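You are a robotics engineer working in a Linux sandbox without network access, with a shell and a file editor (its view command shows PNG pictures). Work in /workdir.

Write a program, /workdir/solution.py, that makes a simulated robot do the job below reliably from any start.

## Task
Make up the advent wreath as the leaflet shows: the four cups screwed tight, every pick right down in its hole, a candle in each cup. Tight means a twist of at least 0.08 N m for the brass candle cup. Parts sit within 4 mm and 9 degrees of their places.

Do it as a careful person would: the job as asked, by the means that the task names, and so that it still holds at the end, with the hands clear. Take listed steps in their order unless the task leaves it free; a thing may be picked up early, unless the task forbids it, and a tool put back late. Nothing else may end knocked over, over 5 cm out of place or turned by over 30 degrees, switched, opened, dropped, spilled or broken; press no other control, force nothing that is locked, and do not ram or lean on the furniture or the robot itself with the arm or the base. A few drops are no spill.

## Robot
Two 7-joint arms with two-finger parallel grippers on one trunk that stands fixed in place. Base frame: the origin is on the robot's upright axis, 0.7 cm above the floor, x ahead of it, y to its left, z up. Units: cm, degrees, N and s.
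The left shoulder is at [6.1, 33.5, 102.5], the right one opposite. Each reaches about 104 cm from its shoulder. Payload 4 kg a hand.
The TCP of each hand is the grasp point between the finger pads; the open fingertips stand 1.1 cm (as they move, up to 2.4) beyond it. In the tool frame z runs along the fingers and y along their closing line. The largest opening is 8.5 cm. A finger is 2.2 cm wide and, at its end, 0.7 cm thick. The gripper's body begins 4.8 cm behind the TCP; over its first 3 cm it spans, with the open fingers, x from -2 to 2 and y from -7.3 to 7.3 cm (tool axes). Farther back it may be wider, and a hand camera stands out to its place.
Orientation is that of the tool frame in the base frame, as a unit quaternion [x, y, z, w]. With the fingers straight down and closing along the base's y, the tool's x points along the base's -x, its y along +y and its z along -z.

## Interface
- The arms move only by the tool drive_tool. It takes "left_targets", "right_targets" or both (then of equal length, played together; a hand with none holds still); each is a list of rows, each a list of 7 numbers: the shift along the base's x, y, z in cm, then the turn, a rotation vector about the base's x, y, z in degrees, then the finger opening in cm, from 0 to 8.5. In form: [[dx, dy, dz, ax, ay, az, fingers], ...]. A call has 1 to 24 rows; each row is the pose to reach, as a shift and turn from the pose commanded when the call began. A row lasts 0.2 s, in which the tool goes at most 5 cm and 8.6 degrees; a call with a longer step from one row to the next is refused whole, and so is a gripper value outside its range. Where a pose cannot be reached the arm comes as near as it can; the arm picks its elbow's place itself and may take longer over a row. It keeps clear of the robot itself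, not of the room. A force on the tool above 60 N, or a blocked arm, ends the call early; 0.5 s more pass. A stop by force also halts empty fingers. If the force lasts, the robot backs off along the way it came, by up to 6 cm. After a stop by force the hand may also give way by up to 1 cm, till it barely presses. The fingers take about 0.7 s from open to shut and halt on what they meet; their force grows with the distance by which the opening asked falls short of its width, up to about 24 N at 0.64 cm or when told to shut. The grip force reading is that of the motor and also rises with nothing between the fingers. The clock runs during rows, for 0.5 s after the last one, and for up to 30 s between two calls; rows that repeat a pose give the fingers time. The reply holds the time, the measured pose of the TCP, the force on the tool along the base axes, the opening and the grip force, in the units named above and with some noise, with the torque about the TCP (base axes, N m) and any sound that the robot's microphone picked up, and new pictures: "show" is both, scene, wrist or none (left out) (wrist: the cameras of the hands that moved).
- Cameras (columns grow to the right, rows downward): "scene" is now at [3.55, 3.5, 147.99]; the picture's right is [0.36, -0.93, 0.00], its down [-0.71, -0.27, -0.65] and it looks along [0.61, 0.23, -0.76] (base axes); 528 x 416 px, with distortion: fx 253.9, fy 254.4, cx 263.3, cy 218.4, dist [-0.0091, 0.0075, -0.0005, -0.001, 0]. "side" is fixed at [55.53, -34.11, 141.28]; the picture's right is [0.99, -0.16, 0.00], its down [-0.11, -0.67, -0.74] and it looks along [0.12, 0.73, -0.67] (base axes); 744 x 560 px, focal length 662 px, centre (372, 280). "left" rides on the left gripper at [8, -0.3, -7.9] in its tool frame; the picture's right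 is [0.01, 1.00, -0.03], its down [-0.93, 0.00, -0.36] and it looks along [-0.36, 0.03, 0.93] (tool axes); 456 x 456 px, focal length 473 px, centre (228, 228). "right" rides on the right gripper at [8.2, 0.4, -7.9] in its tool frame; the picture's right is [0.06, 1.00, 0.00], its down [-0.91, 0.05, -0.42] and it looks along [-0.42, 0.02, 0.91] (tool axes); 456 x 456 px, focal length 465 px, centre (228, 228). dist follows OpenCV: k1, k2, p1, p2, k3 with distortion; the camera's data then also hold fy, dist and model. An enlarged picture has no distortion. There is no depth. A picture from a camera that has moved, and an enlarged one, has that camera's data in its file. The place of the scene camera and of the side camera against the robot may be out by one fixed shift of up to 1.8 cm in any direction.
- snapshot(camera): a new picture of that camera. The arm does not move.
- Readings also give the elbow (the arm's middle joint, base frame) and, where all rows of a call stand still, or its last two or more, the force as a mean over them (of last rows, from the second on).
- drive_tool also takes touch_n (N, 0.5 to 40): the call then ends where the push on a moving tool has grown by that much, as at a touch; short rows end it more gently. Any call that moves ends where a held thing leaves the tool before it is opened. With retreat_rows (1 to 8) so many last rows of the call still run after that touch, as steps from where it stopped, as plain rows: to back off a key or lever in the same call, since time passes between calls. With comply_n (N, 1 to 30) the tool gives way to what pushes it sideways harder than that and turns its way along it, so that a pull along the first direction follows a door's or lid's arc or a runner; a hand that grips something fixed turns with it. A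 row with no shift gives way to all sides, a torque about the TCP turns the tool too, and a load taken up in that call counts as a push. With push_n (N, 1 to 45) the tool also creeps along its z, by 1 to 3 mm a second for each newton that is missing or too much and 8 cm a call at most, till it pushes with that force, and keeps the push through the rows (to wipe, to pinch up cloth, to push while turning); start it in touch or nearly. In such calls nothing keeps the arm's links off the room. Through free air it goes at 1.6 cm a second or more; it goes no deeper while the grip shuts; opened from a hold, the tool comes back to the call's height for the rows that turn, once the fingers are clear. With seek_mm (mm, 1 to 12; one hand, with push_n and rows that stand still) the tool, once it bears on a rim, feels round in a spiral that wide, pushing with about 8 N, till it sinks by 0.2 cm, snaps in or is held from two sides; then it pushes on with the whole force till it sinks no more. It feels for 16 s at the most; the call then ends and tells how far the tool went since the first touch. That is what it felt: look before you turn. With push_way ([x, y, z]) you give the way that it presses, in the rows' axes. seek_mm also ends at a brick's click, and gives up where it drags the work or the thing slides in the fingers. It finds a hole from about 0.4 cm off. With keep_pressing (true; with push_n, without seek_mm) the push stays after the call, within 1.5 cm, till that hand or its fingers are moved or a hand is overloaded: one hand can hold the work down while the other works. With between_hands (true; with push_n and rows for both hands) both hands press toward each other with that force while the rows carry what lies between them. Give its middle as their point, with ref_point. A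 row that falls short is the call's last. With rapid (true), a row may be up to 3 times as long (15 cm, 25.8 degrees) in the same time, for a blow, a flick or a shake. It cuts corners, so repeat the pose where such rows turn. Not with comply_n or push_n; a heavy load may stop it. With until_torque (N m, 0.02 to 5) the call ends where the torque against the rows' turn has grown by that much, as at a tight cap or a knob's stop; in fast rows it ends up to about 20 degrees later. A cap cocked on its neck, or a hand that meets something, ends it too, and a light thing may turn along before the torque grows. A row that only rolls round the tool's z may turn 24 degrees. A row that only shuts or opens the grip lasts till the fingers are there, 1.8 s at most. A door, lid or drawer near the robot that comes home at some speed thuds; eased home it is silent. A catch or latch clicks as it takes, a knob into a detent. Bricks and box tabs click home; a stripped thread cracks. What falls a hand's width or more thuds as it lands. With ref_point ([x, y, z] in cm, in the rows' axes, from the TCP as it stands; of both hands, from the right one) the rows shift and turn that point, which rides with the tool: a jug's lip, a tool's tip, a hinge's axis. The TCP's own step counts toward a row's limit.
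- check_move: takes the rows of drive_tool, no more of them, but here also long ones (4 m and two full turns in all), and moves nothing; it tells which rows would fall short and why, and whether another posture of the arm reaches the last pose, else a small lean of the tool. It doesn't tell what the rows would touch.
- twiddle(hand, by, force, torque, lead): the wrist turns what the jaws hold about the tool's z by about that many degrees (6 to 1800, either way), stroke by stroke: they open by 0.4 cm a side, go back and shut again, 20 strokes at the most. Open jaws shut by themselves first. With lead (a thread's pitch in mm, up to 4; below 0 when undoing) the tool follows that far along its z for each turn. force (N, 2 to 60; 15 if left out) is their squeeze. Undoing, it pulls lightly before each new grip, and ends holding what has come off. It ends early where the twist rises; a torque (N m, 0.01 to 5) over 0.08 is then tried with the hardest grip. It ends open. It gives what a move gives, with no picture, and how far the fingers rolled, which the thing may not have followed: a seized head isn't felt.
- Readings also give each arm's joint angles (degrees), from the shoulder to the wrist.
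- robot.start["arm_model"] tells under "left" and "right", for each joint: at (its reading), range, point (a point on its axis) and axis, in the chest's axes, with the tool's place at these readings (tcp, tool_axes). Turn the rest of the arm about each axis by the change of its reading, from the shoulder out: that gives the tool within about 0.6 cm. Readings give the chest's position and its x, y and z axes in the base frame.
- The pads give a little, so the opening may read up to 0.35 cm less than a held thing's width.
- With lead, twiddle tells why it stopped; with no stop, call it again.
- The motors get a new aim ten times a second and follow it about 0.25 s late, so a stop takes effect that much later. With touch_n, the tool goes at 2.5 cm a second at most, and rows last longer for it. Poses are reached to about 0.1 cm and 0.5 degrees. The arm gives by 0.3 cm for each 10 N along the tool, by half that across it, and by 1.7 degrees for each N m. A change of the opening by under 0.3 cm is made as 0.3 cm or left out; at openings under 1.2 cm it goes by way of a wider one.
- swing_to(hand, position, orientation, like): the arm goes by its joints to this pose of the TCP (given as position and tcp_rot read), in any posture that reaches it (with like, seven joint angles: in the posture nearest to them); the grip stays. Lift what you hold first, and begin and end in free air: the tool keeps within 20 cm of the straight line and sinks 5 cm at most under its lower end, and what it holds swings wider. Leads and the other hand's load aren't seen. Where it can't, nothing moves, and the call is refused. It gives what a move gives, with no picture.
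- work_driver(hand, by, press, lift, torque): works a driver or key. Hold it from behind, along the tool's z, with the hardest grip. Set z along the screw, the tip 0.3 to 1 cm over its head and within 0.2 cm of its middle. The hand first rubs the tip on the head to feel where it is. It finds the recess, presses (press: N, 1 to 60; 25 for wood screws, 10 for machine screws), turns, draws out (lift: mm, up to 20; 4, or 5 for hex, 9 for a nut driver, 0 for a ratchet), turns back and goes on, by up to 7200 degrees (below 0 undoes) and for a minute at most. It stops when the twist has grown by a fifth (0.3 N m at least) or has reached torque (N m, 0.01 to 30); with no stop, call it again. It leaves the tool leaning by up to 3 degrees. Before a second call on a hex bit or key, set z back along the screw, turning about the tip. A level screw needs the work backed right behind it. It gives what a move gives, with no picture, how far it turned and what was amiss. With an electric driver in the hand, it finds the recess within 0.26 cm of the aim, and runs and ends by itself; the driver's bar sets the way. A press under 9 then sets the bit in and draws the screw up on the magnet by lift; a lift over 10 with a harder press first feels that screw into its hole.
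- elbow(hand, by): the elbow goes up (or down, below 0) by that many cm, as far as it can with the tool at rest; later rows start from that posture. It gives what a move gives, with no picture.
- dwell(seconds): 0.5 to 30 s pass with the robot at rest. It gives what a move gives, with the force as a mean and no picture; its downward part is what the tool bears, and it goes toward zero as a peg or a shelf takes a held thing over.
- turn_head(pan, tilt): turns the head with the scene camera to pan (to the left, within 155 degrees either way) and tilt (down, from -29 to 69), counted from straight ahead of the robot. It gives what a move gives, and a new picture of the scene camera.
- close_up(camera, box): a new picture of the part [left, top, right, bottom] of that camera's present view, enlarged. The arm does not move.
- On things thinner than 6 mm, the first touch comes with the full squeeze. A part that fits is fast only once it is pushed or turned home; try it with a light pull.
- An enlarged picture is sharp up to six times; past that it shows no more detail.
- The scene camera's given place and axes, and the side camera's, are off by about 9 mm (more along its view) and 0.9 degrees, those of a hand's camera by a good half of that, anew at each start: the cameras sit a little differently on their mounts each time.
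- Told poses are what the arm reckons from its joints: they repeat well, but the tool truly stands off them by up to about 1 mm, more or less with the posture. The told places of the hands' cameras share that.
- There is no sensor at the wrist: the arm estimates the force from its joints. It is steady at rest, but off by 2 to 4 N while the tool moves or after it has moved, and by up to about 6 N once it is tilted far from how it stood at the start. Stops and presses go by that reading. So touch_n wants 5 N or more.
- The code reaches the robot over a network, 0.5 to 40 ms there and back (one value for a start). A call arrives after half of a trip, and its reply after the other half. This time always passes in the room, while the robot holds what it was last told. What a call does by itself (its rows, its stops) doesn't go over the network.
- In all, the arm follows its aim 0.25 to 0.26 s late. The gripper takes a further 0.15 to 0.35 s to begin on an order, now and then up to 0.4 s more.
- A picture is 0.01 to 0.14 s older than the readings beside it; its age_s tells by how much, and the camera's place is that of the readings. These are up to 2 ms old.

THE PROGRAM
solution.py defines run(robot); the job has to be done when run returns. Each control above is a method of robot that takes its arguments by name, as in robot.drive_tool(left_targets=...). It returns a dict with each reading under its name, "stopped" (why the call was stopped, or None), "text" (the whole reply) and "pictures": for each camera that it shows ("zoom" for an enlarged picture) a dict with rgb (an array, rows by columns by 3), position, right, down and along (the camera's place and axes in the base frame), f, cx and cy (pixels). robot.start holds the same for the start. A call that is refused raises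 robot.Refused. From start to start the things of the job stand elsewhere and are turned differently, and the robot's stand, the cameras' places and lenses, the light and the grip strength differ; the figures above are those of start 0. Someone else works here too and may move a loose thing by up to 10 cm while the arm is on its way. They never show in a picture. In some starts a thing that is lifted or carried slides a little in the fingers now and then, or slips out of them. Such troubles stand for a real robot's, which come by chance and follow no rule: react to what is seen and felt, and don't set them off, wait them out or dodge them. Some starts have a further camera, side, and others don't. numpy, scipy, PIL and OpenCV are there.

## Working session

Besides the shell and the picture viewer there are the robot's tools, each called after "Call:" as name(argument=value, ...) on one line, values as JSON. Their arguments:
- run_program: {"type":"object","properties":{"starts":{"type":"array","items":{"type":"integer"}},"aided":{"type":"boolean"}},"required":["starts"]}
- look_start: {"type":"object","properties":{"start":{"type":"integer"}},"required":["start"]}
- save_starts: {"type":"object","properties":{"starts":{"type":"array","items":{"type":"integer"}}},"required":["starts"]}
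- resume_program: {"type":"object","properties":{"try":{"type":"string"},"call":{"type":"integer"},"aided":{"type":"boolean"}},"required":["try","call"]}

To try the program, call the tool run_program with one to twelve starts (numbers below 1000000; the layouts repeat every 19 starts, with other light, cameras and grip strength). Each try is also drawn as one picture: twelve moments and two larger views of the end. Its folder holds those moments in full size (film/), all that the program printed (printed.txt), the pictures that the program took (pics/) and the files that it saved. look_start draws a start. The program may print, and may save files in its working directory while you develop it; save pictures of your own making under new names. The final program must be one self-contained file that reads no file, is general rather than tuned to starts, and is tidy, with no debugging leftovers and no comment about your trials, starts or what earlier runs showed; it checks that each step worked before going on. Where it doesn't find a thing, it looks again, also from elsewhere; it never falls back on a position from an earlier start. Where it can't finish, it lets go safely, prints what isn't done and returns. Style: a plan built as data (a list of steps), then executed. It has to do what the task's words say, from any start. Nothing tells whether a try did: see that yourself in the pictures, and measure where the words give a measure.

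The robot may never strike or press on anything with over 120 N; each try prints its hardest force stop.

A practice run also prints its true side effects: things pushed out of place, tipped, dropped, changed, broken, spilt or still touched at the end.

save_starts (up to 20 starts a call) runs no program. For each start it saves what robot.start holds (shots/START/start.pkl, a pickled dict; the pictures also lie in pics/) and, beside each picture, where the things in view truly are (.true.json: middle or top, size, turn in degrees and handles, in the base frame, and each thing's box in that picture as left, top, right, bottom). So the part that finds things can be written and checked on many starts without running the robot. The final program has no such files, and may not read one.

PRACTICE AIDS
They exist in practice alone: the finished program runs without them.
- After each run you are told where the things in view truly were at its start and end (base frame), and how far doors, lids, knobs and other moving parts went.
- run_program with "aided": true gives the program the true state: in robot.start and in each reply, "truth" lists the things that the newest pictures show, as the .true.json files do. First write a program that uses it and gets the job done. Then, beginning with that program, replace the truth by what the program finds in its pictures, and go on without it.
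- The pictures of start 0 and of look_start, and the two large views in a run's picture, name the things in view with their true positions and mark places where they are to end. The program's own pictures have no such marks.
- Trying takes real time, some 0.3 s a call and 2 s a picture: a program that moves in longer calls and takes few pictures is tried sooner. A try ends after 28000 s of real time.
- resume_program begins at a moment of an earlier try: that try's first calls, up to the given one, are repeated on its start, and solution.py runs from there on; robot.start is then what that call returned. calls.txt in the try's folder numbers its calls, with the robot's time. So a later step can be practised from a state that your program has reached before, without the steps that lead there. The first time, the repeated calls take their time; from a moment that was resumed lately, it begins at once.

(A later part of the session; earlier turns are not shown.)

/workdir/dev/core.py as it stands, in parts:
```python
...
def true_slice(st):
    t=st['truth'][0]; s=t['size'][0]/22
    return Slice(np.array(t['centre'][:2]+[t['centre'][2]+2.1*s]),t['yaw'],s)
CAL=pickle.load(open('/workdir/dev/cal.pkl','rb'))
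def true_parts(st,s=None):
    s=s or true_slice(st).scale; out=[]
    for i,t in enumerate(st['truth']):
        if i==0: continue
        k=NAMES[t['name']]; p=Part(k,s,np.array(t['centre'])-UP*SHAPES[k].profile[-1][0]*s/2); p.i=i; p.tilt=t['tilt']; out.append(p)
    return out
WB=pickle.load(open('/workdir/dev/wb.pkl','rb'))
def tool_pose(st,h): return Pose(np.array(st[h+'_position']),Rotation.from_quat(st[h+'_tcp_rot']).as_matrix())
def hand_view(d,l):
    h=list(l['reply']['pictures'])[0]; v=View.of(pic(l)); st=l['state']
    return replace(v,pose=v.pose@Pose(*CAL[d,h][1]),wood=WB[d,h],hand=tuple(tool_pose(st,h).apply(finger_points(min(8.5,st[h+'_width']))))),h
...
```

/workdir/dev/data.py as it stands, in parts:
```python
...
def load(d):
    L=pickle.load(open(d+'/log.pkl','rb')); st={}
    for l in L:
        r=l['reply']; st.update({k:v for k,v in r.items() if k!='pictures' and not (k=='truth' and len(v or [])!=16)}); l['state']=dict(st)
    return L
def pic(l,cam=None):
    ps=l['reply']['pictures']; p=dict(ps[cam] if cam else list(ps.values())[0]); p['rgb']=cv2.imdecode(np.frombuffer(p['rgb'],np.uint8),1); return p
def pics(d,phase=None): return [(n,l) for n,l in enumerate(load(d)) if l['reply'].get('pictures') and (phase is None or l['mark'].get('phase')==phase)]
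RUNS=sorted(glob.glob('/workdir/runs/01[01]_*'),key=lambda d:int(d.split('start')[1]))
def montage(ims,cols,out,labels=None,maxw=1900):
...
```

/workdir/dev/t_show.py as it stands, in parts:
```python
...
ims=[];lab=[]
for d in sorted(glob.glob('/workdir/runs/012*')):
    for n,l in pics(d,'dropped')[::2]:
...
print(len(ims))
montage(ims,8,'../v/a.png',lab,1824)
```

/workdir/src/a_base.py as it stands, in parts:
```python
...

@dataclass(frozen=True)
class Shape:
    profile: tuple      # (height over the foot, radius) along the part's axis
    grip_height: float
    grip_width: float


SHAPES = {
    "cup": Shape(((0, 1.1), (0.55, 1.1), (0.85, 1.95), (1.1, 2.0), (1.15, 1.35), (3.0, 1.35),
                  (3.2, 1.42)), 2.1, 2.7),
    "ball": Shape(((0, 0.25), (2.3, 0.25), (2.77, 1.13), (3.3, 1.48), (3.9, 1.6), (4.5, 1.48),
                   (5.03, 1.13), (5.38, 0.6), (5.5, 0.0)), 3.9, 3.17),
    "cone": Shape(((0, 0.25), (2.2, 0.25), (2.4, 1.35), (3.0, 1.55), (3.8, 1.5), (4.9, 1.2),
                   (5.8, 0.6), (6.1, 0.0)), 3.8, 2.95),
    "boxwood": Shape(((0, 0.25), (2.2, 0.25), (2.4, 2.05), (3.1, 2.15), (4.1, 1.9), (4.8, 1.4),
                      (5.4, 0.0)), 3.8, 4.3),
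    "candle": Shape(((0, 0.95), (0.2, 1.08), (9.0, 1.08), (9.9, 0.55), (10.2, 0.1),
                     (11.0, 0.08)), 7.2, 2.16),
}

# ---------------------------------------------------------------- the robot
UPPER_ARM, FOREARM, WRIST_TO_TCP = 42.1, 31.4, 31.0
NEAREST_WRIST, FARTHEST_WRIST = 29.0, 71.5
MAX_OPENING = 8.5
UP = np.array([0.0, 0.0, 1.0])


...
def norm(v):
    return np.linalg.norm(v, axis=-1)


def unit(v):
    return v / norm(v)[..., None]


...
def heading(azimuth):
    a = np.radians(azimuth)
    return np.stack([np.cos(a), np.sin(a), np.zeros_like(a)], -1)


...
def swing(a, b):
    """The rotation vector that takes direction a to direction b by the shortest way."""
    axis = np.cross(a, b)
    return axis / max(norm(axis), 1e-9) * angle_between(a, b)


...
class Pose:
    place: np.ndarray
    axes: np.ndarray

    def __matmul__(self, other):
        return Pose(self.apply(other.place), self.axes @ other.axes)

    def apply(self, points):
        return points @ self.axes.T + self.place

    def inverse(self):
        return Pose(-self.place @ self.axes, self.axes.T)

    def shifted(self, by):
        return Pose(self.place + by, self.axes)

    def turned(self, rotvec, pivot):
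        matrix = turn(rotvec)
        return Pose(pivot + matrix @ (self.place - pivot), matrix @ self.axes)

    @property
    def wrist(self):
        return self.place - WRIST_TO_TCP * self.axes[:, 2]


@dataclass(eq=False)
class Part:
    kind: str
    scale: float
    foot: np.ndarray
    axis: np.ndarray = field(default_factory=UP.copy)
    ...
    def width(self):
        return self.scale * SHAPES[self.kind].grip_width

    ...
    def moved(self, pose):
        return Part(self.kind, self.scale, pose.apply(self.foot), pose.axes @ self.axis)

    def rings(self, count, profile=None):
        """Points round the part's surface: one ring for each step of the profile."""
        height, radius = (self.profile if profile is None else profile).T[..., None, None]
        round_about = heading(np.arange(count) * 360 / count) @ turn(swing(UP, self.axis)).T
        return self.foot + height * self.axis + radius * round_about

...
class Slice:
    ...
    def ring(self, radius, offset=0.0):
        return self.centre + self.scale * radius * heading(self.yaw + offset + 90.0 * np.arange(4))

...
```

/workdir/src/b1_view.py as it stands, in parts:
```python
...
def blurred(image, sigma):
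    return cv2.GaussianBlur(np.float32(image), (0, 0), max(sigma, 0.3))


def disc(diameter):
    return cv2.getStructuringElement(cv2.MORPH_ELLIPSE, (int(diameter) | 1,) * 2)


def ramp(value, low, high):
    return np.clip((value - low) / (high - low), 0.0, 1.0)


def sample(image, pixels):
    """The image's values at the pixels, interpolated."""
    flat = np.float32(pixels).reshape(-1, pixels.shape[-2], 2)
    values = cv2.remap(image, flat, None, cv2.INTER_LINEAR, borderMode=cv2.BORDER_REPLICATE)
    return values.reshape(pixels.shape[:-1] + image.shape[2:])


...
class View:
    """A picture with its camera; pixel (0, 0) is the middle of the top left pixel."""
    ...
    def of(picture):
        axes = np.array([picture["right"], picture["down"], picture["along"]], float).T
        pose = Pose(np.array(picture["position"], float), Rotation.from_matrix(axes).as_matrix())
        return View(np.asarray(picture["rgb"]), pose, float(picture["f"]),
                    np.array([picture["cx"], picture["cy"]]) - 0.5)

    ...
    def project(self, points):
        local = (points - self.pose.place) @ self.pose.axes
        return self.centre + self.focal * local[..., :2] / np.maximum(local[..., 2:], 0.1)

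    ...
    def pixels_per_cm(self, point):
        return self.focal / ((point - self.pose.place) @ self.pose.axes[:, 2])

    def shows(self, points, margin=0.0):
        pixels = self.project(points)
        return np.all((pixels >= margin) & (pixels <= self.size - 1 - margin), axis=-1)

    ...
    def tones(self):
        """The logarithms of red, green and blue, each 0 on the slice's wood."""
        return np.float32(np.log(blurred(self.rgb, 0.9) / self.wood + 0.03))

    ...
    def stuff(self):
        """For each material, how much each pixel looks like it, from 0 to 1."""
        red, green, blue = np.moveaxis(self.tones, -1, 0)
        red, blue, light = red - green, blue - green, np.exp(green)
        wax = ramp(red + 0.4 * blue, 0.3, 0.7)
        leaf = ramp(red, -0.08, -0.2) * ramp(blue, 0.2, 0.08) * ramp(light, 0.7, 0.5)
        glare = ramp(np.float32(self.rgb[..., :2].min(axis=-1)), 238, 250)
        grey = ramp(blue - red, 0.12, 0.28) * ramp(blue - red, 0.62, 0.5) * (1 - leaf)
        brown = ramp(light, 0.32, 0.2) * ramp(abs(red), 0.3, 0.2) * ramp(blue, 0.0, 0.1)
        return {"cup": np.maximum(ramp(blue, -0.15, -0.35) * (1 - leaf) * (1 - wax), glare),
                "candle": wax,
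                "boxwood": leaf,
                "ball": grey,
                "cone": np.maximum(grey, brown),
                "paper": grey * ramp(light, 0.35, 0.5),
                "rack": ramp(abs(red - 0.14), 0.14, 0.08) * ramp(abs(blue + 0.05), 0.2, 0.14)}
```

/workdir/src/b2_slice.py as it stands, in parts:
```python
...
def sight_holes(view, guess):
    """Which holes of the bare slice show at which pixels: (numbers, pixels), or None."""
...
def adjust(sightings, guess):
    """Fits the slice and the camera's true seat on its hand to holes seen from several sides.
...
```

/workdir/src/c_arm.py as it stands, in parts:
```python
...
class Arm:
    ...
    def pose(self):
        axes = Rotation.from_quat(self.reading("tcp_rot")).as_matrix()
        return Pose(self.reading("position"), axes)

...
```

View /workdir/v/a.png

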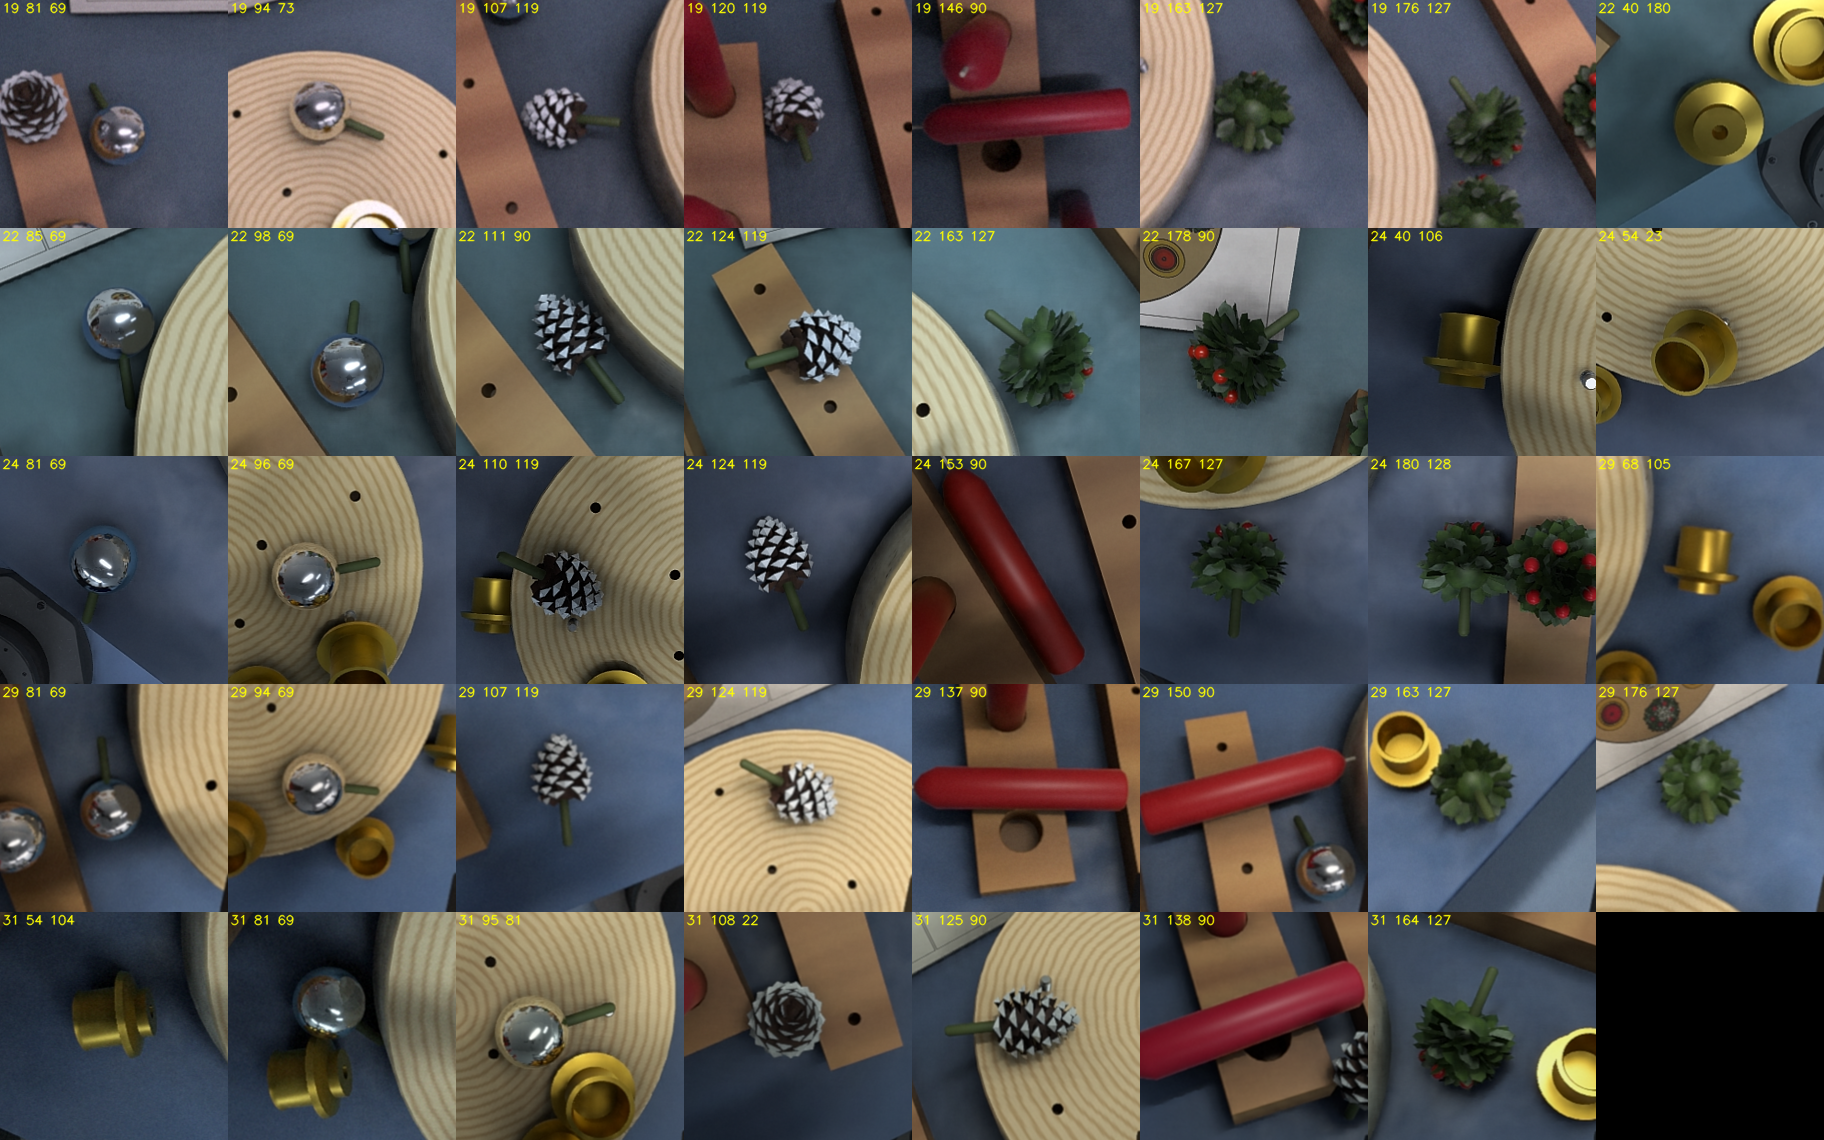

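```bash
cd /workdir/dev && cat > t_cal2.py <<'E'
from core import *
for d in sorted(glob.glob('/workdir/runs/012*')):
    L=load(d); T=true_slice(L[0]['state'])
    for h in ('left','right'):
        S=[]; g=T
        for n,l in pics(d,'cal'):
            if l['mark']['arm']!=h: continue
            v=View.of(pic(l)); r=sight_holes(v,g)
            if r: S.append((v,*r)); g,c,e=adjust(S,g)
        CAL[d,h]=((g.centre,g.yaw,g.scale),(c.place,c.axes))
        pts=g.centre+heading(np.arange(0,360,3.))*np.array([4,5,6,9.7])[:,None,None]*g.scale
        WB[d,h]=np.median(np.vstack([sample(v.rgb,v.project(pts))[v.shows(pts)] for v,_,_ in S]),0)
        print(d[-7:],h,[len(s[1]) for s in S],g.centre-T.centre,round(g.scale/T.scale,3),round(e,2),WB[d,h])
pickle.dump(CAL,open('cal.pkl','wb')); pickle.dump(WB,open('wb.pkl','wb'))
E
python3 t_cal2.py
cd /workdir && python3 - <<'E'
import re
s=open('src/a_base.py').read()
a=s.index('@dataclass(frozen=True)\nclass Shape'); b=s.index('# ---------------------------------------------------------------- the robot')
s=s[:a]+'''@dataclass(frozen=True)
class Shape:
    pieces: tuple       # convex pieces from the foot up: a material and its (height, radius) steps
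    grip_height: float
    grip_width: float
    rests: tuple        # its axis's angles from upright when it lies on a table


STEM = ("leaf", ((0, 0.25), (2.2, 0.25)))
SHAPES = {
    "cup": Shape((("brass", ((0, 1.1), (0.55, 1.1))),
                  ("brass", ((0.55, 1.1), (0.85, 1.95), (1.15, 2.0))),
                  ("brass", ((1.15, 1.35), (3.2, 1.4)))), 2.1, 2.7, (105, 179)),
    "ball": Shape((STEM, ("silver", ((2.3, 0.25), (2.42, 0.61), (2.77, 1.13), (3.3, 1.48),
                                     (3.9, 1.6), (4.5, 1.48), (5.03, 1.13), (5.38, 0.61),
                                     (5.5, 0.0)))), 3.9, 3.17, (69,)),
    "cone": Shape((STEM, ("frost", ((2.2, 0.25), (2.4, 1.2), (3.0, 1.55), (3.8, 1.5), (4.9, 1.2),
                                    (5.8, 0.6), (6.1, 0.0)))), 3.8, 2.95, (90, 119)),
    "boxwood": Shape((STEM, ("leaf", ((2.2, 0.25), (2.6, 1.9), (3.2, 2.15), (4.1, 1.9),
                                      (4.8, 1.4), (5.4, 0.0)))), 3.8, 4.3, (90, 127)),
    "candle": Shape((("wax", ((0, 0.95), (0.2, 1.08), (2.0, 1.08))),
                     ("wax", ((2.0, 1.08), (9.0, 1.08), (9.9, 0.55), (10.2, 0.1)))),
                    7.2, 2.16, (90,)),
}

'''+s[b:]
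a=s.index('    @property\n    def profile(self):'); b=s.index('    @property\n    def width(self):')
s=s[:a]+'''    @property
    def pieces(self):
        return [(material, self.scale * np.array(steps))
                for material, steps in SHAPES[self.kind].pieces]

    @property
    def profile(self):
        return np.vstack([steps for _, steps in self.pieces])

'''+s[b:]
open('src/a_base.py','w').write(s)
s=open('src/b1_view.py').read()
s=s.replace('"cup": np.max','"brass": np.max').replace('"candle": wax','"wax": wax').replace('"boxwood": leaf','"leaf": leaf').replace('"ball": grey','"silver": grey').replace('"cone": np.max','"frost": np.max')
open('src/b1_view.py','w').write(s)
s=open('dev/core.py').read()
s=s.replace("SHAPES[k].profile[-1][0]","LEN[k]").replace("NAMES=","LEN=dict(cup=3.2,ball=5.5,cone=6.1,boxwood=5.4,candle=11.)\nNAMES=",1)
open('dev/core.py','w').write(s)
E
cat > src/b3_parts.py <<'E'
# ---------------------------------------------------------------- seeing the parts
def visible_pieces(part):
    """Each piece's material and surface; the lowest piece of an upright part is hidden."""
    return [(material, part.rings(32, steps).reshape(-1, 3))
            for material, steps in part.pieces[int(part.upright):]]


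def outline(view, part):
    """Points on the part along its outline in the picture: (material, points, outward)."""
    hulls = []
    for material, cloud in visible_pieces(part):
        order = cv2.convexHull(np.float32(view.project(cloud)), returnPoints=False).ravel()
        rays = cloud[np.r_[order, order[0]]] - view.pose.place
        hulls.append((material, rays, unit(np.cross(rays[1:], rays[:-1]))))
    for material, rays, sides in hulls:
        lengths = np.r_[0, np.cumsum(norm(np.diff(unit(rays), axis=0)) * norm(rays[1:]))]
        at = np.arange(0.05, lengths[-1], 0.2)
        points = np.stack([np.interp(at, lengths, values) for values in rays.T], -1)
        free = np.all([(points @ other.T).max(axis=1) > (-1 if other is sides else 0.03)
                       for _, _, other in hulls], axis=0)
        free &= sample(view.clear, view.project(points + view.pose.place)) > 0.9
        if free.any():
            yield (material, points[free] + view.pose.place,
                   sides[np.searchsorted(lengths, at[free]) - 1])


def edges(views, part, reach):
    """Points on the outlines, the outward direction at each, and how far out the seen edge is."""
    steps, found = np.linspace(-1.5, 1.5, 37), [np.zeros((0, 7))]
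    for view in views:
        for material, points, outward in outline(view, part):
            pixels = view.project(points[:, None] + reach * steps[:, None] * outward[:, None])
            stuff = sample(view.stuff[material], pixels)
            wide = uniform_filter1d(stuff, 7, axis=1)
            contrast = norm(np.gradient(sample(view.tones, pixels), reach / 12, axis=1))
            likely = (wide[:, 2:-10] - wide[:, 10:-2] - 0.1 * steps[6:-6] ** 2
                      + (0.04 * np.cumsum(stuff - 0.4, axis=1) + 0.4 * np.tanh(contrast / 6))[:, 6:-6])
            found.append(np.c_[points, outward, reach * steps[6 + likely.argmax(axis=1)]])
    found = np.vstack(found)
    return found[:, :3], found[:, 3:6], found[:, 6]


def fitted(part, views, height_play, lean_play):
    """The part, moved till its outlines match the pictures."""
    first = part
    stiffness = np.diag(1 / np.r_[5, 5, height_play, np.radians([lean_play] * 3)])
    for reach in (0.9, 0.9, 0.7, 0.5, 0.35, 0.25, 0.2):
        points, outward, offset = edges(views, part, reach)
        effect = np.c_[outward, np.cross(points - part.middle, outward)]
        way_back = np.r_[first.middle - part.middle, np.radians(swing(part.axis, first.axis))]
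        change = np.zeros(6)
        for _ in range(3):
            weight = 1 / np.hypot(0.5 * reach, 1.5 * (effect @ change - offset))
            change = np.linalg.lstsq(np.vstack([effect * weight[:, None], stiffness]),
                                     np.r_[offset * weight, stiffness @ way_back], rcond=None)[0]
        still = Pose(change[:3], np.eye(3))
        part = part.moved(still.turned(np.degrees(change[3:]), part.middle + change[:3]))
    return part


def coverage(view, part):
    """The area of the part's picture in square cm, and how much of it shows the right material."""
    area = right = 0.0
    free = view.clear
    for material, cloud in visible_pieces(part)[::-1]:
        mask = view.mask([cloud]) * free
        area, right, free = area + mask.sum(), right + np.vdot(mask, view.stuff[material]), free - mask
    return np.array([area, right]) / view.pixels_per_cm(part.middle) ** 2

E
cd dev && cat > t_fit.py <<'E'
from core import *
import time
rng=np.random.default_rng(0); R={}; bad=[]; t0=time.time(); cnt=0
for d in RUNS+sorted(glob.glob('/workdir/runs/012*')):
    s=np.mean([CAL[d,h][0][2] for h in ('left','right')])
    for ph in ('look','pre'):
      for n,l in pics(d,ph):
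        v,h=hand_view(d,l); p=true_parts(l['state'],s)[l['mark']['part']-1]
        if p.tilt>3 or not v.shows(p.middle,20) or (ph=='pre' and l['stack'][-3:]!=['drop','look','call'] ): continue
        if ph=='pre' and load(d)[n-1]['name']=='dwell': continue
        q=replace(p,foot=p.foot+np.r_[rng.normal(0,.4,2),0]); f=fitted(q,[v],.01,.01); cnt+=1
        e=f.foot-p.foot; _,_,o=edges([v],f,.3); a,r=coverage(v,f)
        ax=unit(tool_pose(l['state'],h).axes[:,1]); ax=np.array([np.cross(UP,ax),ax])
        R.setdefault((p.kind,ph),[]).append([*(ax@e),norm(e),np.median(o),np.mean(abs(o)<.11),r/a])
        bad.append((norm(e),d,n,v,f))
print((time.time()-t0)/cnt)
for k,r in sorted(R.items()):
    r=np.array(r); print(k,len(r),'mean',r[:,:2].mean(0),'sd',r[:,:2].std(0),'err',np.percentile(r[:,2],[50,90,100]),'off',np.percentile(r[:,3],[5,50,95]),'inl',np.percentile(r[:,4],[0,10,50]),'fill',np.percentile(r[:,5],[0,10,50]))
def crop(v,f,rad=3.2,size=228,img=None):
    c=v.project(f.at(f.profile[-1,0]/f.scale*.6)); r=int(rad*v.pixels_per_cm(f.middle)); k=size/(2*r)
    im=cv2.resize(cv2.getRectSubPix(v.rgb if img is None else img,(2*r,2*r),tuple(c)),(size,size),interpolation=cv2.INTER_CUBIC)
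    for m,pts,_ in outline(v,f):
        for x in (v.project(pts)-c)*k+size/2-.5: cv2.circle(im,tuple(np.int32(x.round())),1,(0,255,255),-1)
    return im
bad.sort(key=lambda b:-b[0]); ims=[];lab=[]
for e,d,n,v,f in bad[:16]:
    ims+=[crop(v,f),crop(v,f,img=np.uint8(255*np.dstack([v.stuff[f.pieces[-1][0]]]*3)))]; lab+=[f'{d.split("start")[1]} {n} {e:.2f}','']
montage(ims,8,'../v/a.png',lab,1824)
E
python3 t_fit.py
```

```text
start19 left [8, 8, 8, 8, 8, 8] [-0.07 -0.01  0.06] 0.996 0.09 [193. 163. 140.]
start19 right [8, 8, 8, 8, 8, 8] [-0.07 -0.08  0.09] 0.998 0.08 [188. 170. 141.]
start22 left [8, 8, 8, 8, 8, 8] [ 0.12  0.09 -0.08] 1.004 0.14 [182. 178. 146.]
start22 right [8, 8, 8, 8, 8, 8] [ 0.14  0.05 -0.05] 1.002 0.2 [182. 168. 137.]
start24 left [8, 8, 8, 8, 8, 8] [ 0.09 -0.03  0.04] 0.997 0.15 [182. 166. 127.]
start24 right [8, 8, 8, 8, 8, 8] [0.04 0.03 0.09] 0.999 0.11 [176. 164. 129.]
start29 left [8, 8, 8, 8, 8, 8] [-0.01 -0.   -0.04] 0.998 0.11 [207. 181. 133.]
start29 right [8, 8, 8, 8, 8, 8] [-0.05 -0.   -0.1 ] 1.004 0.12 [168. 152. 111.]
start31 left [8, 8, 8, 8, 8, 8] [0.06 0.02 0.06] 0.995 0.14 [178. 159. 119.]
start31 right [8, 8, 8, 8, 7, 7] [ 0.02 -0.03 -0.03] 0.995 0.12 [161. 154. 125.]
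0.03195988680377151
('ball', 'look') 30 mean [-0.03 -0.04] sd [0.17 0.21] err [0.22 0.39 0.71] off [-0.22 -0.12 -0.03] inl [0.19 0.32 0.44] fill [0.56 0.59 0.64]
('ball', 'pre') 10 mean [-0.18 -0.12] sd [0.17 0.12] err [0.33 0.4  0.42] off [-0.23 -0.15 -0.05] inl [0.24 0.26 0.35] fill [0.61 0.62 0.65]
('boxwood', 'look') 60 mean [-0.02 -0.01] sd [0.06 0.05] err [0.07 0.13 0.16] off [0.04 0.06 0.09] inl [0.54 0.61 0.67] fill [0.7  0.73 0.75]
('boxwood', 'pre') 10 mean [ 0.12 -0.06] sd [0.07 0.09] err [0.13 0.24 0.35] off [0.01 0.05 0.06] inl [0.51 0.52 0.56] fill [0.68 0.71 0.74]
('candle', 'look') 44 mean [-0.04  0.01] sd [0.06 0.08] err [0.09 0.16 0.2 ] off [0.   0.02 0.05] inl [0.72 0.87 1.  ] fill [0.92 0.95 0.97]
('candle', 'pre') 10 mean [-0.29 -0.06] sd [0.14 0.07] err [0.32 0.44 0.53] off [0.   0.01 0.04] inl [0.64 0.68 0.79] fill [0.92 0.92 0.95]
('cone', 'look') 30 mean [-0.    0.01] sd [0.05 0.05] err [0.06 0.1  0.17] off [0.07 0.1  0.12] inl [0.33 0.42 0.53] fill [0.9  0.93 0.96]
('cone', 'pre') 10 mean [ 0.02 -0.08] sd [0.07 0.06] err [0.1  0.19 0.21] off [-0.04 -0.01  0.02] inl [0.74 0.78 0.83] fill [0.76 0.79 0.9 ]
('cup', 'look') 45 mean [-0.01  0.  ] sd [0.05 0.04] err [0.05 0.1  0.19] off [-0.03  0.    0.02] inl [0.82 0.96 1.  ] fill [0.16 0.31 0.82]
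('cup', 'pre') 15 mean [ 0.02 -0.05] sd [0.05 0.06] err [0.07 0.17 0.19] off [-0.03  0.    0.  ] inl [1. 1. 1.] fill [0.94 0.95 0.97]
```

View /workdir/v/a.png

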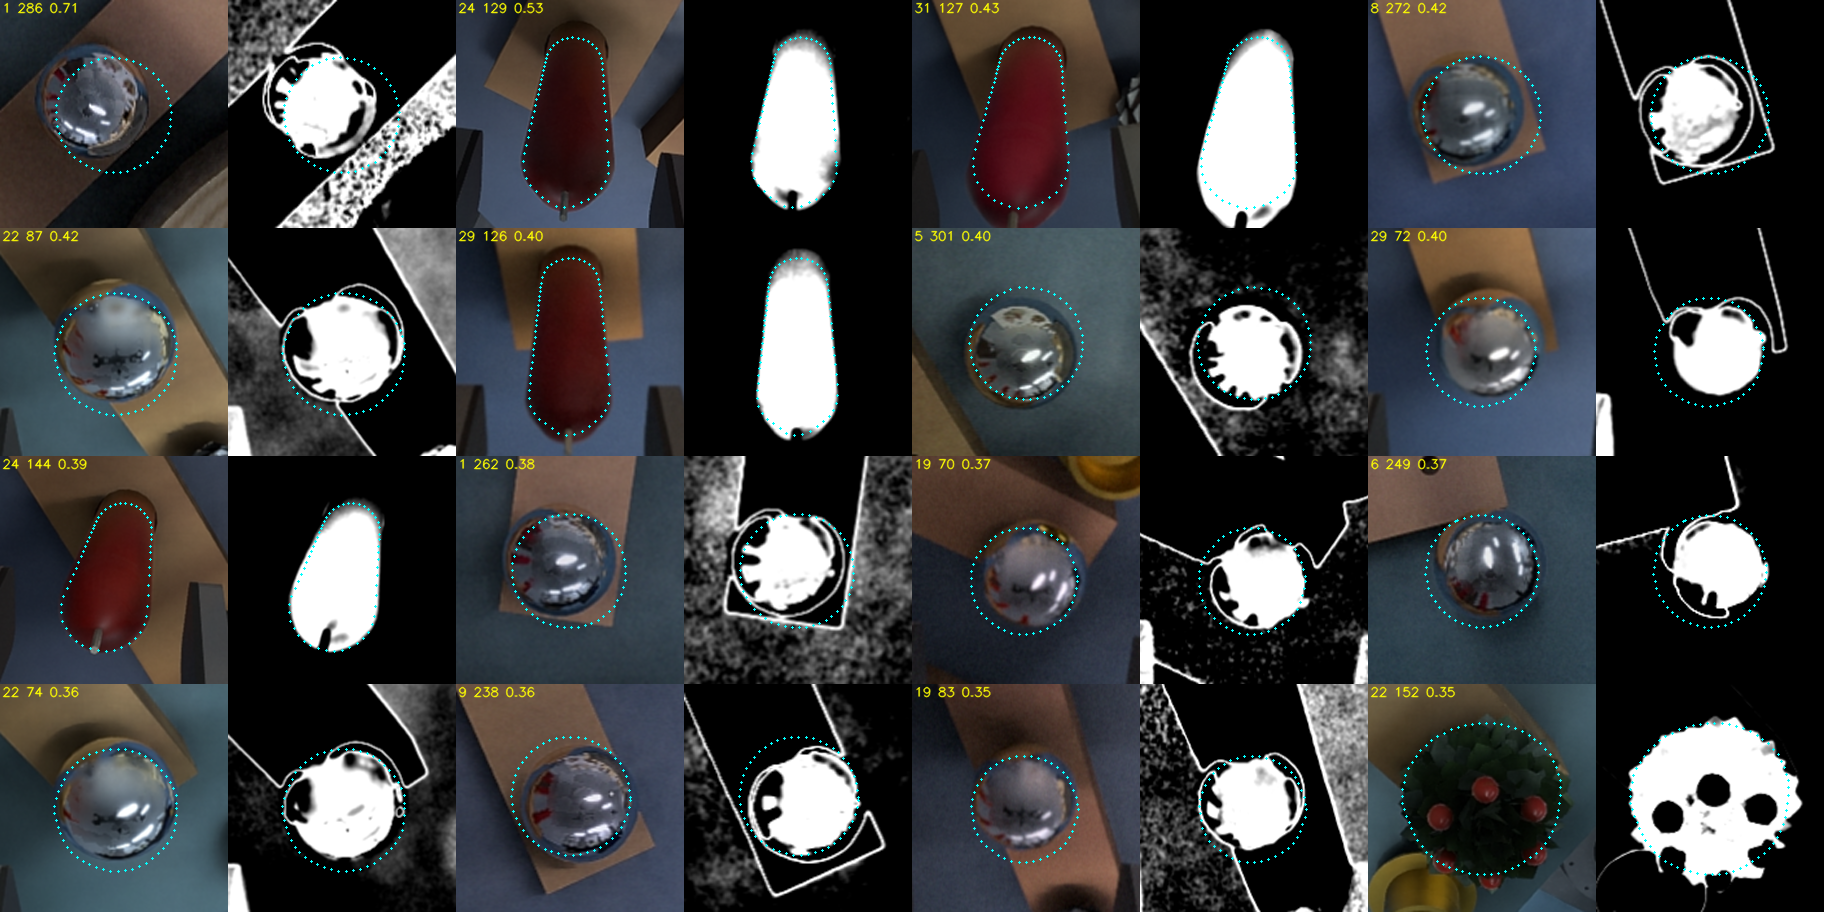

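```bash
cd /workdir/dev && cat > t_tab.py <<'E'
from core import *
TB={}
ALL=RUNS+sorted(glob.glob('/workdir/runs/012*'))
for d in ALL:
    L=load(d); out=d[-7:]
    for h in ('left','right'):
        g=Slice(*CAL[d,h][0]); V=[hand_view(d,l)[0] for n,l in pics(d,'cal') if l['mark']['arm']==h]
        pts=g.centre-5*UP+heading(np.arange(0,360,3.))*np.array([14,15,16])[:,None,None]*g.scale
        TB[d,h]=np.median(np.vstack([sample(v.rgb,v.project(pts))[v.shows(pts)] for v in V]),0)
        t=np.log(TB[d,h]/WB[d,h]); out+=f'  tab {t[0]-t[1]:.2f} {t[2]-t[1]:.2f} L {np.exp(t[1]):.2f}'
    s=g.scale; B=[];T=[]
    for n,l in pics(d,'look')+pics(d,'pre'):
        v,h=hand_view(d,l); p=true_parts(l['state'],s)[l['mark']['part']-1]
        if p.kind!='ball' or p.tilt>3 or not v.shows(p.middle,20): continue
        im=np.log((blurred(v.rgb,1.2)+1)/TB[d,h]); ch=np.dstack([im[...,0]-im[...,1],im[...,2]-im[...,1],im[...,1]])
        B.append(ch[v.mask([p.middle+heading(np.arange(0,360,30.))*.9])>0]); m=(norm(ch[...,:2])<.2)&(v.clear>0)&(v.mask([p.middle+heading(np.arange(0,360,30.))*6])>0); T.append(ch[m])
    B=np.vstack(B);T=np.vstack(T)
    print(out,'ball-tab',np.median(B,0),np.percentile(norm(B[:,:2]),[10]),'tab',np.median(T,0),np.percentile(norm(T[:,:2]),[50,90]),'dark',np.median(T[T[:,2]<-.6],0)[:2], [t['size'][2]/s for t in L[0]['state']['truth'][1:2]][0].round(2),((true_parts(L[0]['state'],s)[0].foot[2]-g.table_height)/s).round(2))
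pickle.dump(TB,open('tb.pkl','wb'))
E
python3 t_tab.py 2>/dev/null
```

```text
_start1  tab -0.29 0.23 L 0.50  tab -0.28 0.28 L 0.48 ball-tab [0.1  0.05 0.03] [0.09] tab [-0.06  0.06 -0.38] [0.09 0.14] dark [-0.08  0.06] 10.95 0.7
_start2  tab -0.30 0.39 L 0.60  tab -0.28 0.33 L 0.60 ball-tab [ 0.1  -0.06 -0.25] [0.08] tab [-0.01  0.04 -0.2 ] [0.05 0.08] dark [-0.01  0.06] 11.02 0.64
_start3  tab -0.39 0.35 L 0.63  tab -0.43 0.30 L 0.59 ball-tab [ 0.24 -0.03 -0.33] [0.22] tab [-0.02  0.02 -0.25] [0.04 0.1 ] dark [-0.05  0.03] 11.02 0.64
_start4  tab -0.34 0.47 L 0.56  tab -0.30 0.54 L 0.52 ball-tab [ 0.17 -0.13  0.02] [0.19] tab [ 0.01  0.02 -0.16] [0.04 0.07] dark [0.01 0.04] 10.9 0.61
_start5  tab -0.29 0.35 L 0.54  tab -0.34 0.44 L 0.53 ball-tab [ 0.15 -0.04 -0.18] [0.13] tab [ 0.    0.03 -0.22] [0.03 0.08] dark [-0.    0.03] 10.97 0.59
_start6  tab -0.42 0.31 L 0.49  tab -0.42 0.38 L 0.51 ball-tab [ 0.24 -0.06  0.01] [0.21] tab [-0.01  0.01 -0.2 ] [0.03 0.07] dark [-0.04  0.02] 11.01 0.64
_start7  tab -0.41 0.41 L 0.57  tab -0.39 0.35 L 0.54 ball-tab [ 0.22 -0.07 -0.06] [0.2] tab [ 0.02  0.   -0.23] [0.03 0.08] dark [-0.    0.01] 10.99 0.66
_start8  tab -0.28 0.50 L 0.50  tab -0.34 0.58 L 0.50 ball-tab [ 0.14 -0.27  0.02] [0.27] tab [ 0.01  0.01 -0.28] [0.03 0.09] dark [-0.04  0.06] 11.07 0.6
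_start9  tab -0.27 0.40 L 0.53  tab -0.34 0.44 L 0.50 ball-tab [ 0.12 -0.1   0.05] [0.14] tab [ 0.01  0.02 -0.13] [0.03 0.06] dark [-0.01  0.03] 11.03 0.58
start10  tab -0.38 0.42 L 0.52  tab -0.41 0.41 L 0.53 ball-tab [ 0.21 -0.14  0.11] [0.23] tab [-0.    0.01 -0.25] [0.04 0.08] dark [-0.01  0.01] 11.02 0.64
start11  tab -0.27 0.36 L 0.55  tab -0.33 0.40 L 0.54 ball-tab [ 0.1  -0.06 -0.3 ] [0.09] tab [-0.02  0.01 -0.2 ] [0.03 0.1 ] dark [-0.02  0.01] 11.02 0.62
start13  tab -0.24 0.42 L 0.49  tab -0.25 0.46 L 0.48 ball-tab [ 0.08 -0.18  0.1 ] [0.16] tab [ 0.01  0.01 -0.26] [0.03 0.06] dark [-0.    0.04] 10.91 0.76
start14  tab -0.36 0.39 L 0.64  tab -0.41 0.42 L 0.64 ball-tab [ 0.21 -0.11 -0.19] [0.21] tab [-0.01  0.01 -0.21] [0.03 0.06] dark [0.03 0.  ] 11.04 0.58
start15  tab -0.33 0.49 L 0.47  tab -0.33 0.48 L 0.47 ball-tab [ 0.16 -0.17  0.03] [0.21] tab [ 0.01  0.01 -0.26] [0.03 0.06] dark [-0.02  0.03] 10.95 0.52
start17  tab -0.31 0.48 L 0.59  tab -0.27 0.50 L 0.59 ball-tab [ 0.1  -0.19 -0.08] [0.19] tab [-0.    0.01 -0.15] [0.02 0.05] dark [-0.  0.] 11.01 0.6
start19  tab -0.26 0.36 L 0.49  tab -0.27 0.40 L 0.48 ball-tab [ 0.13 -0.11  0.13] [0.13] tab [-0.02  0.02 -0.38] [0.05 0.13] dark [-0.05  0.04] 11.02 0.54
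start22  tab -0.31 0.26 L 0.61  tab -0.28 0.27 L 0.56 ball-tab [0.18 0.01 0.06] [0.15] tab [-0.01  0.04 -0.18] [0.05 0.1 ] dark [-0.06  0.05] 10.98 0.64
start24  tab -0.24 0.46 L 0.53  tab -0.21 0.45 L 0.51 ball-tab [ 0.09 -0.13 -0.05] [0.11] tab [-0.    0.03 -0.19] [0.03 0.12] dark [-0.02  0.05] 10.96 0.56
start29  tab -0.29 0.48 L 0.56  tab -0.26 0.45 L 0.58 ball-tab [ 0.17 -0.17  0.04] [0.2] tab [-0.04  0.08 -0.33] [0.1  0.17] dark [-0.06  0.1 ] 10.96 0.65
start31  tab -0.23 0.37 L 0.45  tab -0.23 0.38 L 0.43 ball-tab [ 0.06 -0.12  0.17] [0.09] tab [-0.04  0.1  -0.2 ] [0.12 0.16] dark [-0.05  0.13] 11.05 0.67
```

```bash
cd /workdir/dev && cat >> core.py <<'E'
DROPS=sorted(glob.glob('/workdir/runs/012*')); ALL=RUNS+DROPS
def scale_of(d): return np.mean([CAL[d,h][0][2] for h in ('left','right')])
def crop(v,f,rad=3.2,size=228,img=None,draw=True):
    c=v.project(f.at(f.profile[-1,0]/f.scale*.6)); r=int(rad*v.pixels_per_cm(f.middle)); k=size/(2*r)
    if img is not None and img.ndim==2: img=np.uint8(255*np.dstack([np.clip(img,0,1)]*3))
    im=cv2.resize(cv2.getRectSubPix(v.rgb if img is None else img,(2*r,2*r),tuple(c)),(size,size),interpolation=cv2.INTER_CUBIC)
    for m,pts,_ in (outline(v,f) if draw else []):
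        for x in (v.project(pts)-c)*k+size/2-.5: cv2.circle(im,tuple(np.int32(x.round())),1,(0,255,255),-1)
    return im
E
cat > t_busy.py <<'E'
from core import *
ims=[];lab=[]
sel=[]
for d in ALL:
    c=[(n,l) for ph in ('look','dropped') for n,l in pics(d,ph) if 'ball' in l['state']['truth'][l['mark']['part']]['name']]
    sel+=[(d,*x) for x in (c[1:2] if d in RUNS else c[::3])]
for d,n,l in sel[:24]:
    v,h=hand_view(d,l); p=true_parts(l['state'],scale_of(d))[l['mark']['part']-1]; k=v.pixels_per_cm(p.middle)
    Lg=v.tones[...,2]; q=np.uint8(np.clip((Lg+3.5)*55,0,255)); dev=abs(Lg+3.5-cv2.medianBlur(q,int(1.3*k)|1)/55)
    red,green,blue=np.moveaxis(v.tones,-1,0); cool=ramp(blue-red,.1,.25)*(1-v.stuff['leaf'])
    busy=np.float32(ramp(dev,.05,.12)*cool)
    b2=ramp(blurred(busy,.2*k),.15,.4)
    gx,gy=np.gradient(v.tones,axis=(1,0)); z=((gx+1j*gy)**2).sum(-1); tr=blurred((gx**2+gy**2).sum(-1),1); z=(blurred(z.real,1)+1j*blurred(z.imag,1))/(tr+3*np.median(tr))
    hsv=np.dstack([np.uint8((np.angle(z)+np.pi)*28.6),np.full(z.shape,255,np.uint8),np.uint8(255*abs(z))])
    ims+=[crop(v,p,4,156,None,0),crop(v,p,4,156,b2,0),crop(v,p,4,156,cv2.cvtColor(hsv,cv2.COLOR_HSV2RGB),0)]; lab+=[f'{d.split("start")[1]} {n}','','']
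montage(ims,12,'../v/a.png',lab,1900)
E
python3 t_busy.py
```

```text
(no output)
```

View /workdir/v/a.png

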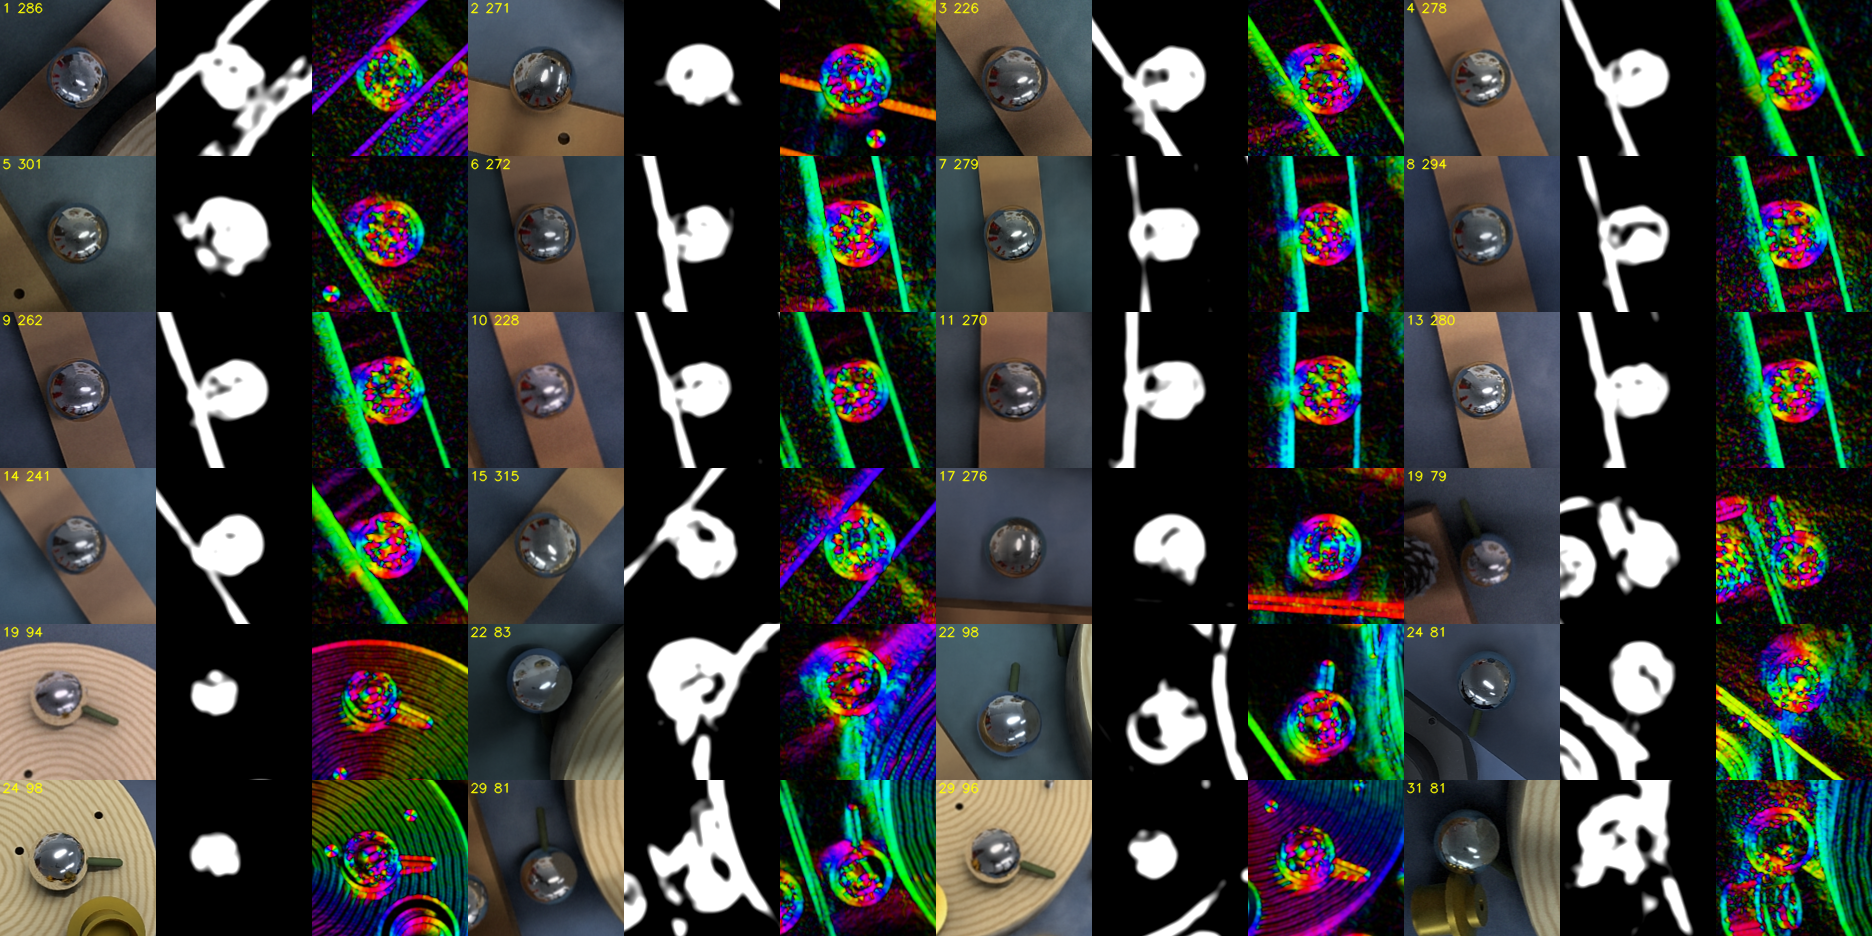

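```bash
cd /workdir/dev && cat > t_busy.py <<'E'
from core import *
R={}; ims=[]; lab=[]
for d in ALL:
  for ph in ('look','survey','check','dropped'):
    for n,l in pics(d,ph)[::(5 if ph=='check' else 1)]:
        v,h=hand_view(d,l)
        for p in true_parts(l['state'],scale_of(d)):
            if p.kind not in('ball','cone') or p.tilt>10 or not v.shows(p.middle,50) or sample(v.clear,v.project(p.rings(8))).min()<1: continue
            k=v.pixels_per_cm(p.middle); Lg=v.tones[...,2]
            rg=cv2.morphologyEx(Lg,cv2.MORPH_CLOSE,disc(.7*k))-cv2.morphologyEx(Lg,cv2.MORPH_OPEN,disc(.7*k))
            c=v.project(p.middle); ring=lambda r:(c+heading(np.arange(0,360,6.))[:,:2]*np.array(r)[:,None,None]*k*p.scale)
            gx,gy=np.gradient(v.tones,axis=(1,0)); z=((gx+1j*gy)**2).sum(-1); tr=blurred((gx**2+gy**2).sum(-1),1); z=np.dstack([blurred(z.real,1),blurred(z.imag,1)])/(tr+3*np.median(tr))[...,None]
            zz=sample(np.float32(z),ring([1.2,1.4,1.6])); al=(zz*heading(np.arange(0,720,12.))[:,:2]).sum(-1).mean(1)
            t=sample(v.tones,ring([.3,.6,.8,1,1.1]))
            R.setdefault((p.kind,ph),[]).append([np.median(sample(rg,ring([.3,.6,.8,1,1.1]))),np.median(sample(rg,ring([1.2,1.3,1.4]))),*al,np.median(t[...,2]-t[...,0]),np.mean(t[...,1]<-1.3)])
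for k,r in sorted(R.items()):
    r=np.array(r); print(k,len(r),*[np.percentile(r[:,i],[2,50,98]) for i in range(r.shape[1])])
E
python3 t_busy.py
```

```text
('ball', 'check') 50 [0.16 0.28 0.38] [0.14 0.35 0.54] [0.1  0.31 0.43] [0.26 0.42 0.53] [0.29 0.44 0.58] [0.4  0.44 0.5 ] [0.   0.03 0.07]
('ball', 'dropped') 10 [0.1  0.19 0.31] [0.03 0.24 0.38] [0.2  0.31 0.51] [0.33 0.46 0.62] [0.44 0.68 0.81] [0.35 0.41 0.45] [0.   0.03 0.07]
('ball', 'look') 76 [0.12 0.31 0.45] [0.17 0.38 0.54] [0.16 0.33 0.55] [0.42 0.61 0.78] [0.63 0.76 0.89] [0.39 0.43 0.49] [0.01 0.07 0.19]
('ball', 'survey') 75 [0.1  0.2  0.31] [0.07 0.19 0.34] [0.22 0.35 0.5 ] [0.37 0.57 0.69] [0.49 0.68 0.8 ] [0.38 0.42 0.49] [0.   0.06 0.17]
('cone', 'check') 60 [0.26 0.68 0.97] [0.3  0.47 0.7 ] [0.38 0.48 0.57] [0.4  0.55 0.62] [0.27 0.46 0.61] [0.24 0.31 0.36] [0.14 0.3  0.66]
('cone', 'dropped') 14 [0.19 1.15 1.71] [0.24 0.89 1.4 ] [0.07 0.34 0.56] [0.11 0.44 0.61] [0.3  0.45 0.67] [0.08 0.17 0.32] [0.19 0.64 0.91]
('cone', 'look') 30 [0.7  1.05 1.24] [0.65 0.88 1.1 ] [0.48 0.55 0.6 ] [0.52 0.61 0.68] [0.53 0.62 0.67] [0.22 0.28 0.33] [0.32 0.45 0.65]
('cone', 'survey') 63 [0.17 0.56 0.74] [0.24 0.43 0.63] [0.21 0.38 0.54] [0.33 0.51 0.65] [0.43 0.6  0.74] [0.22 0.3  0.36] [0.15 0.45 0.75]
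```

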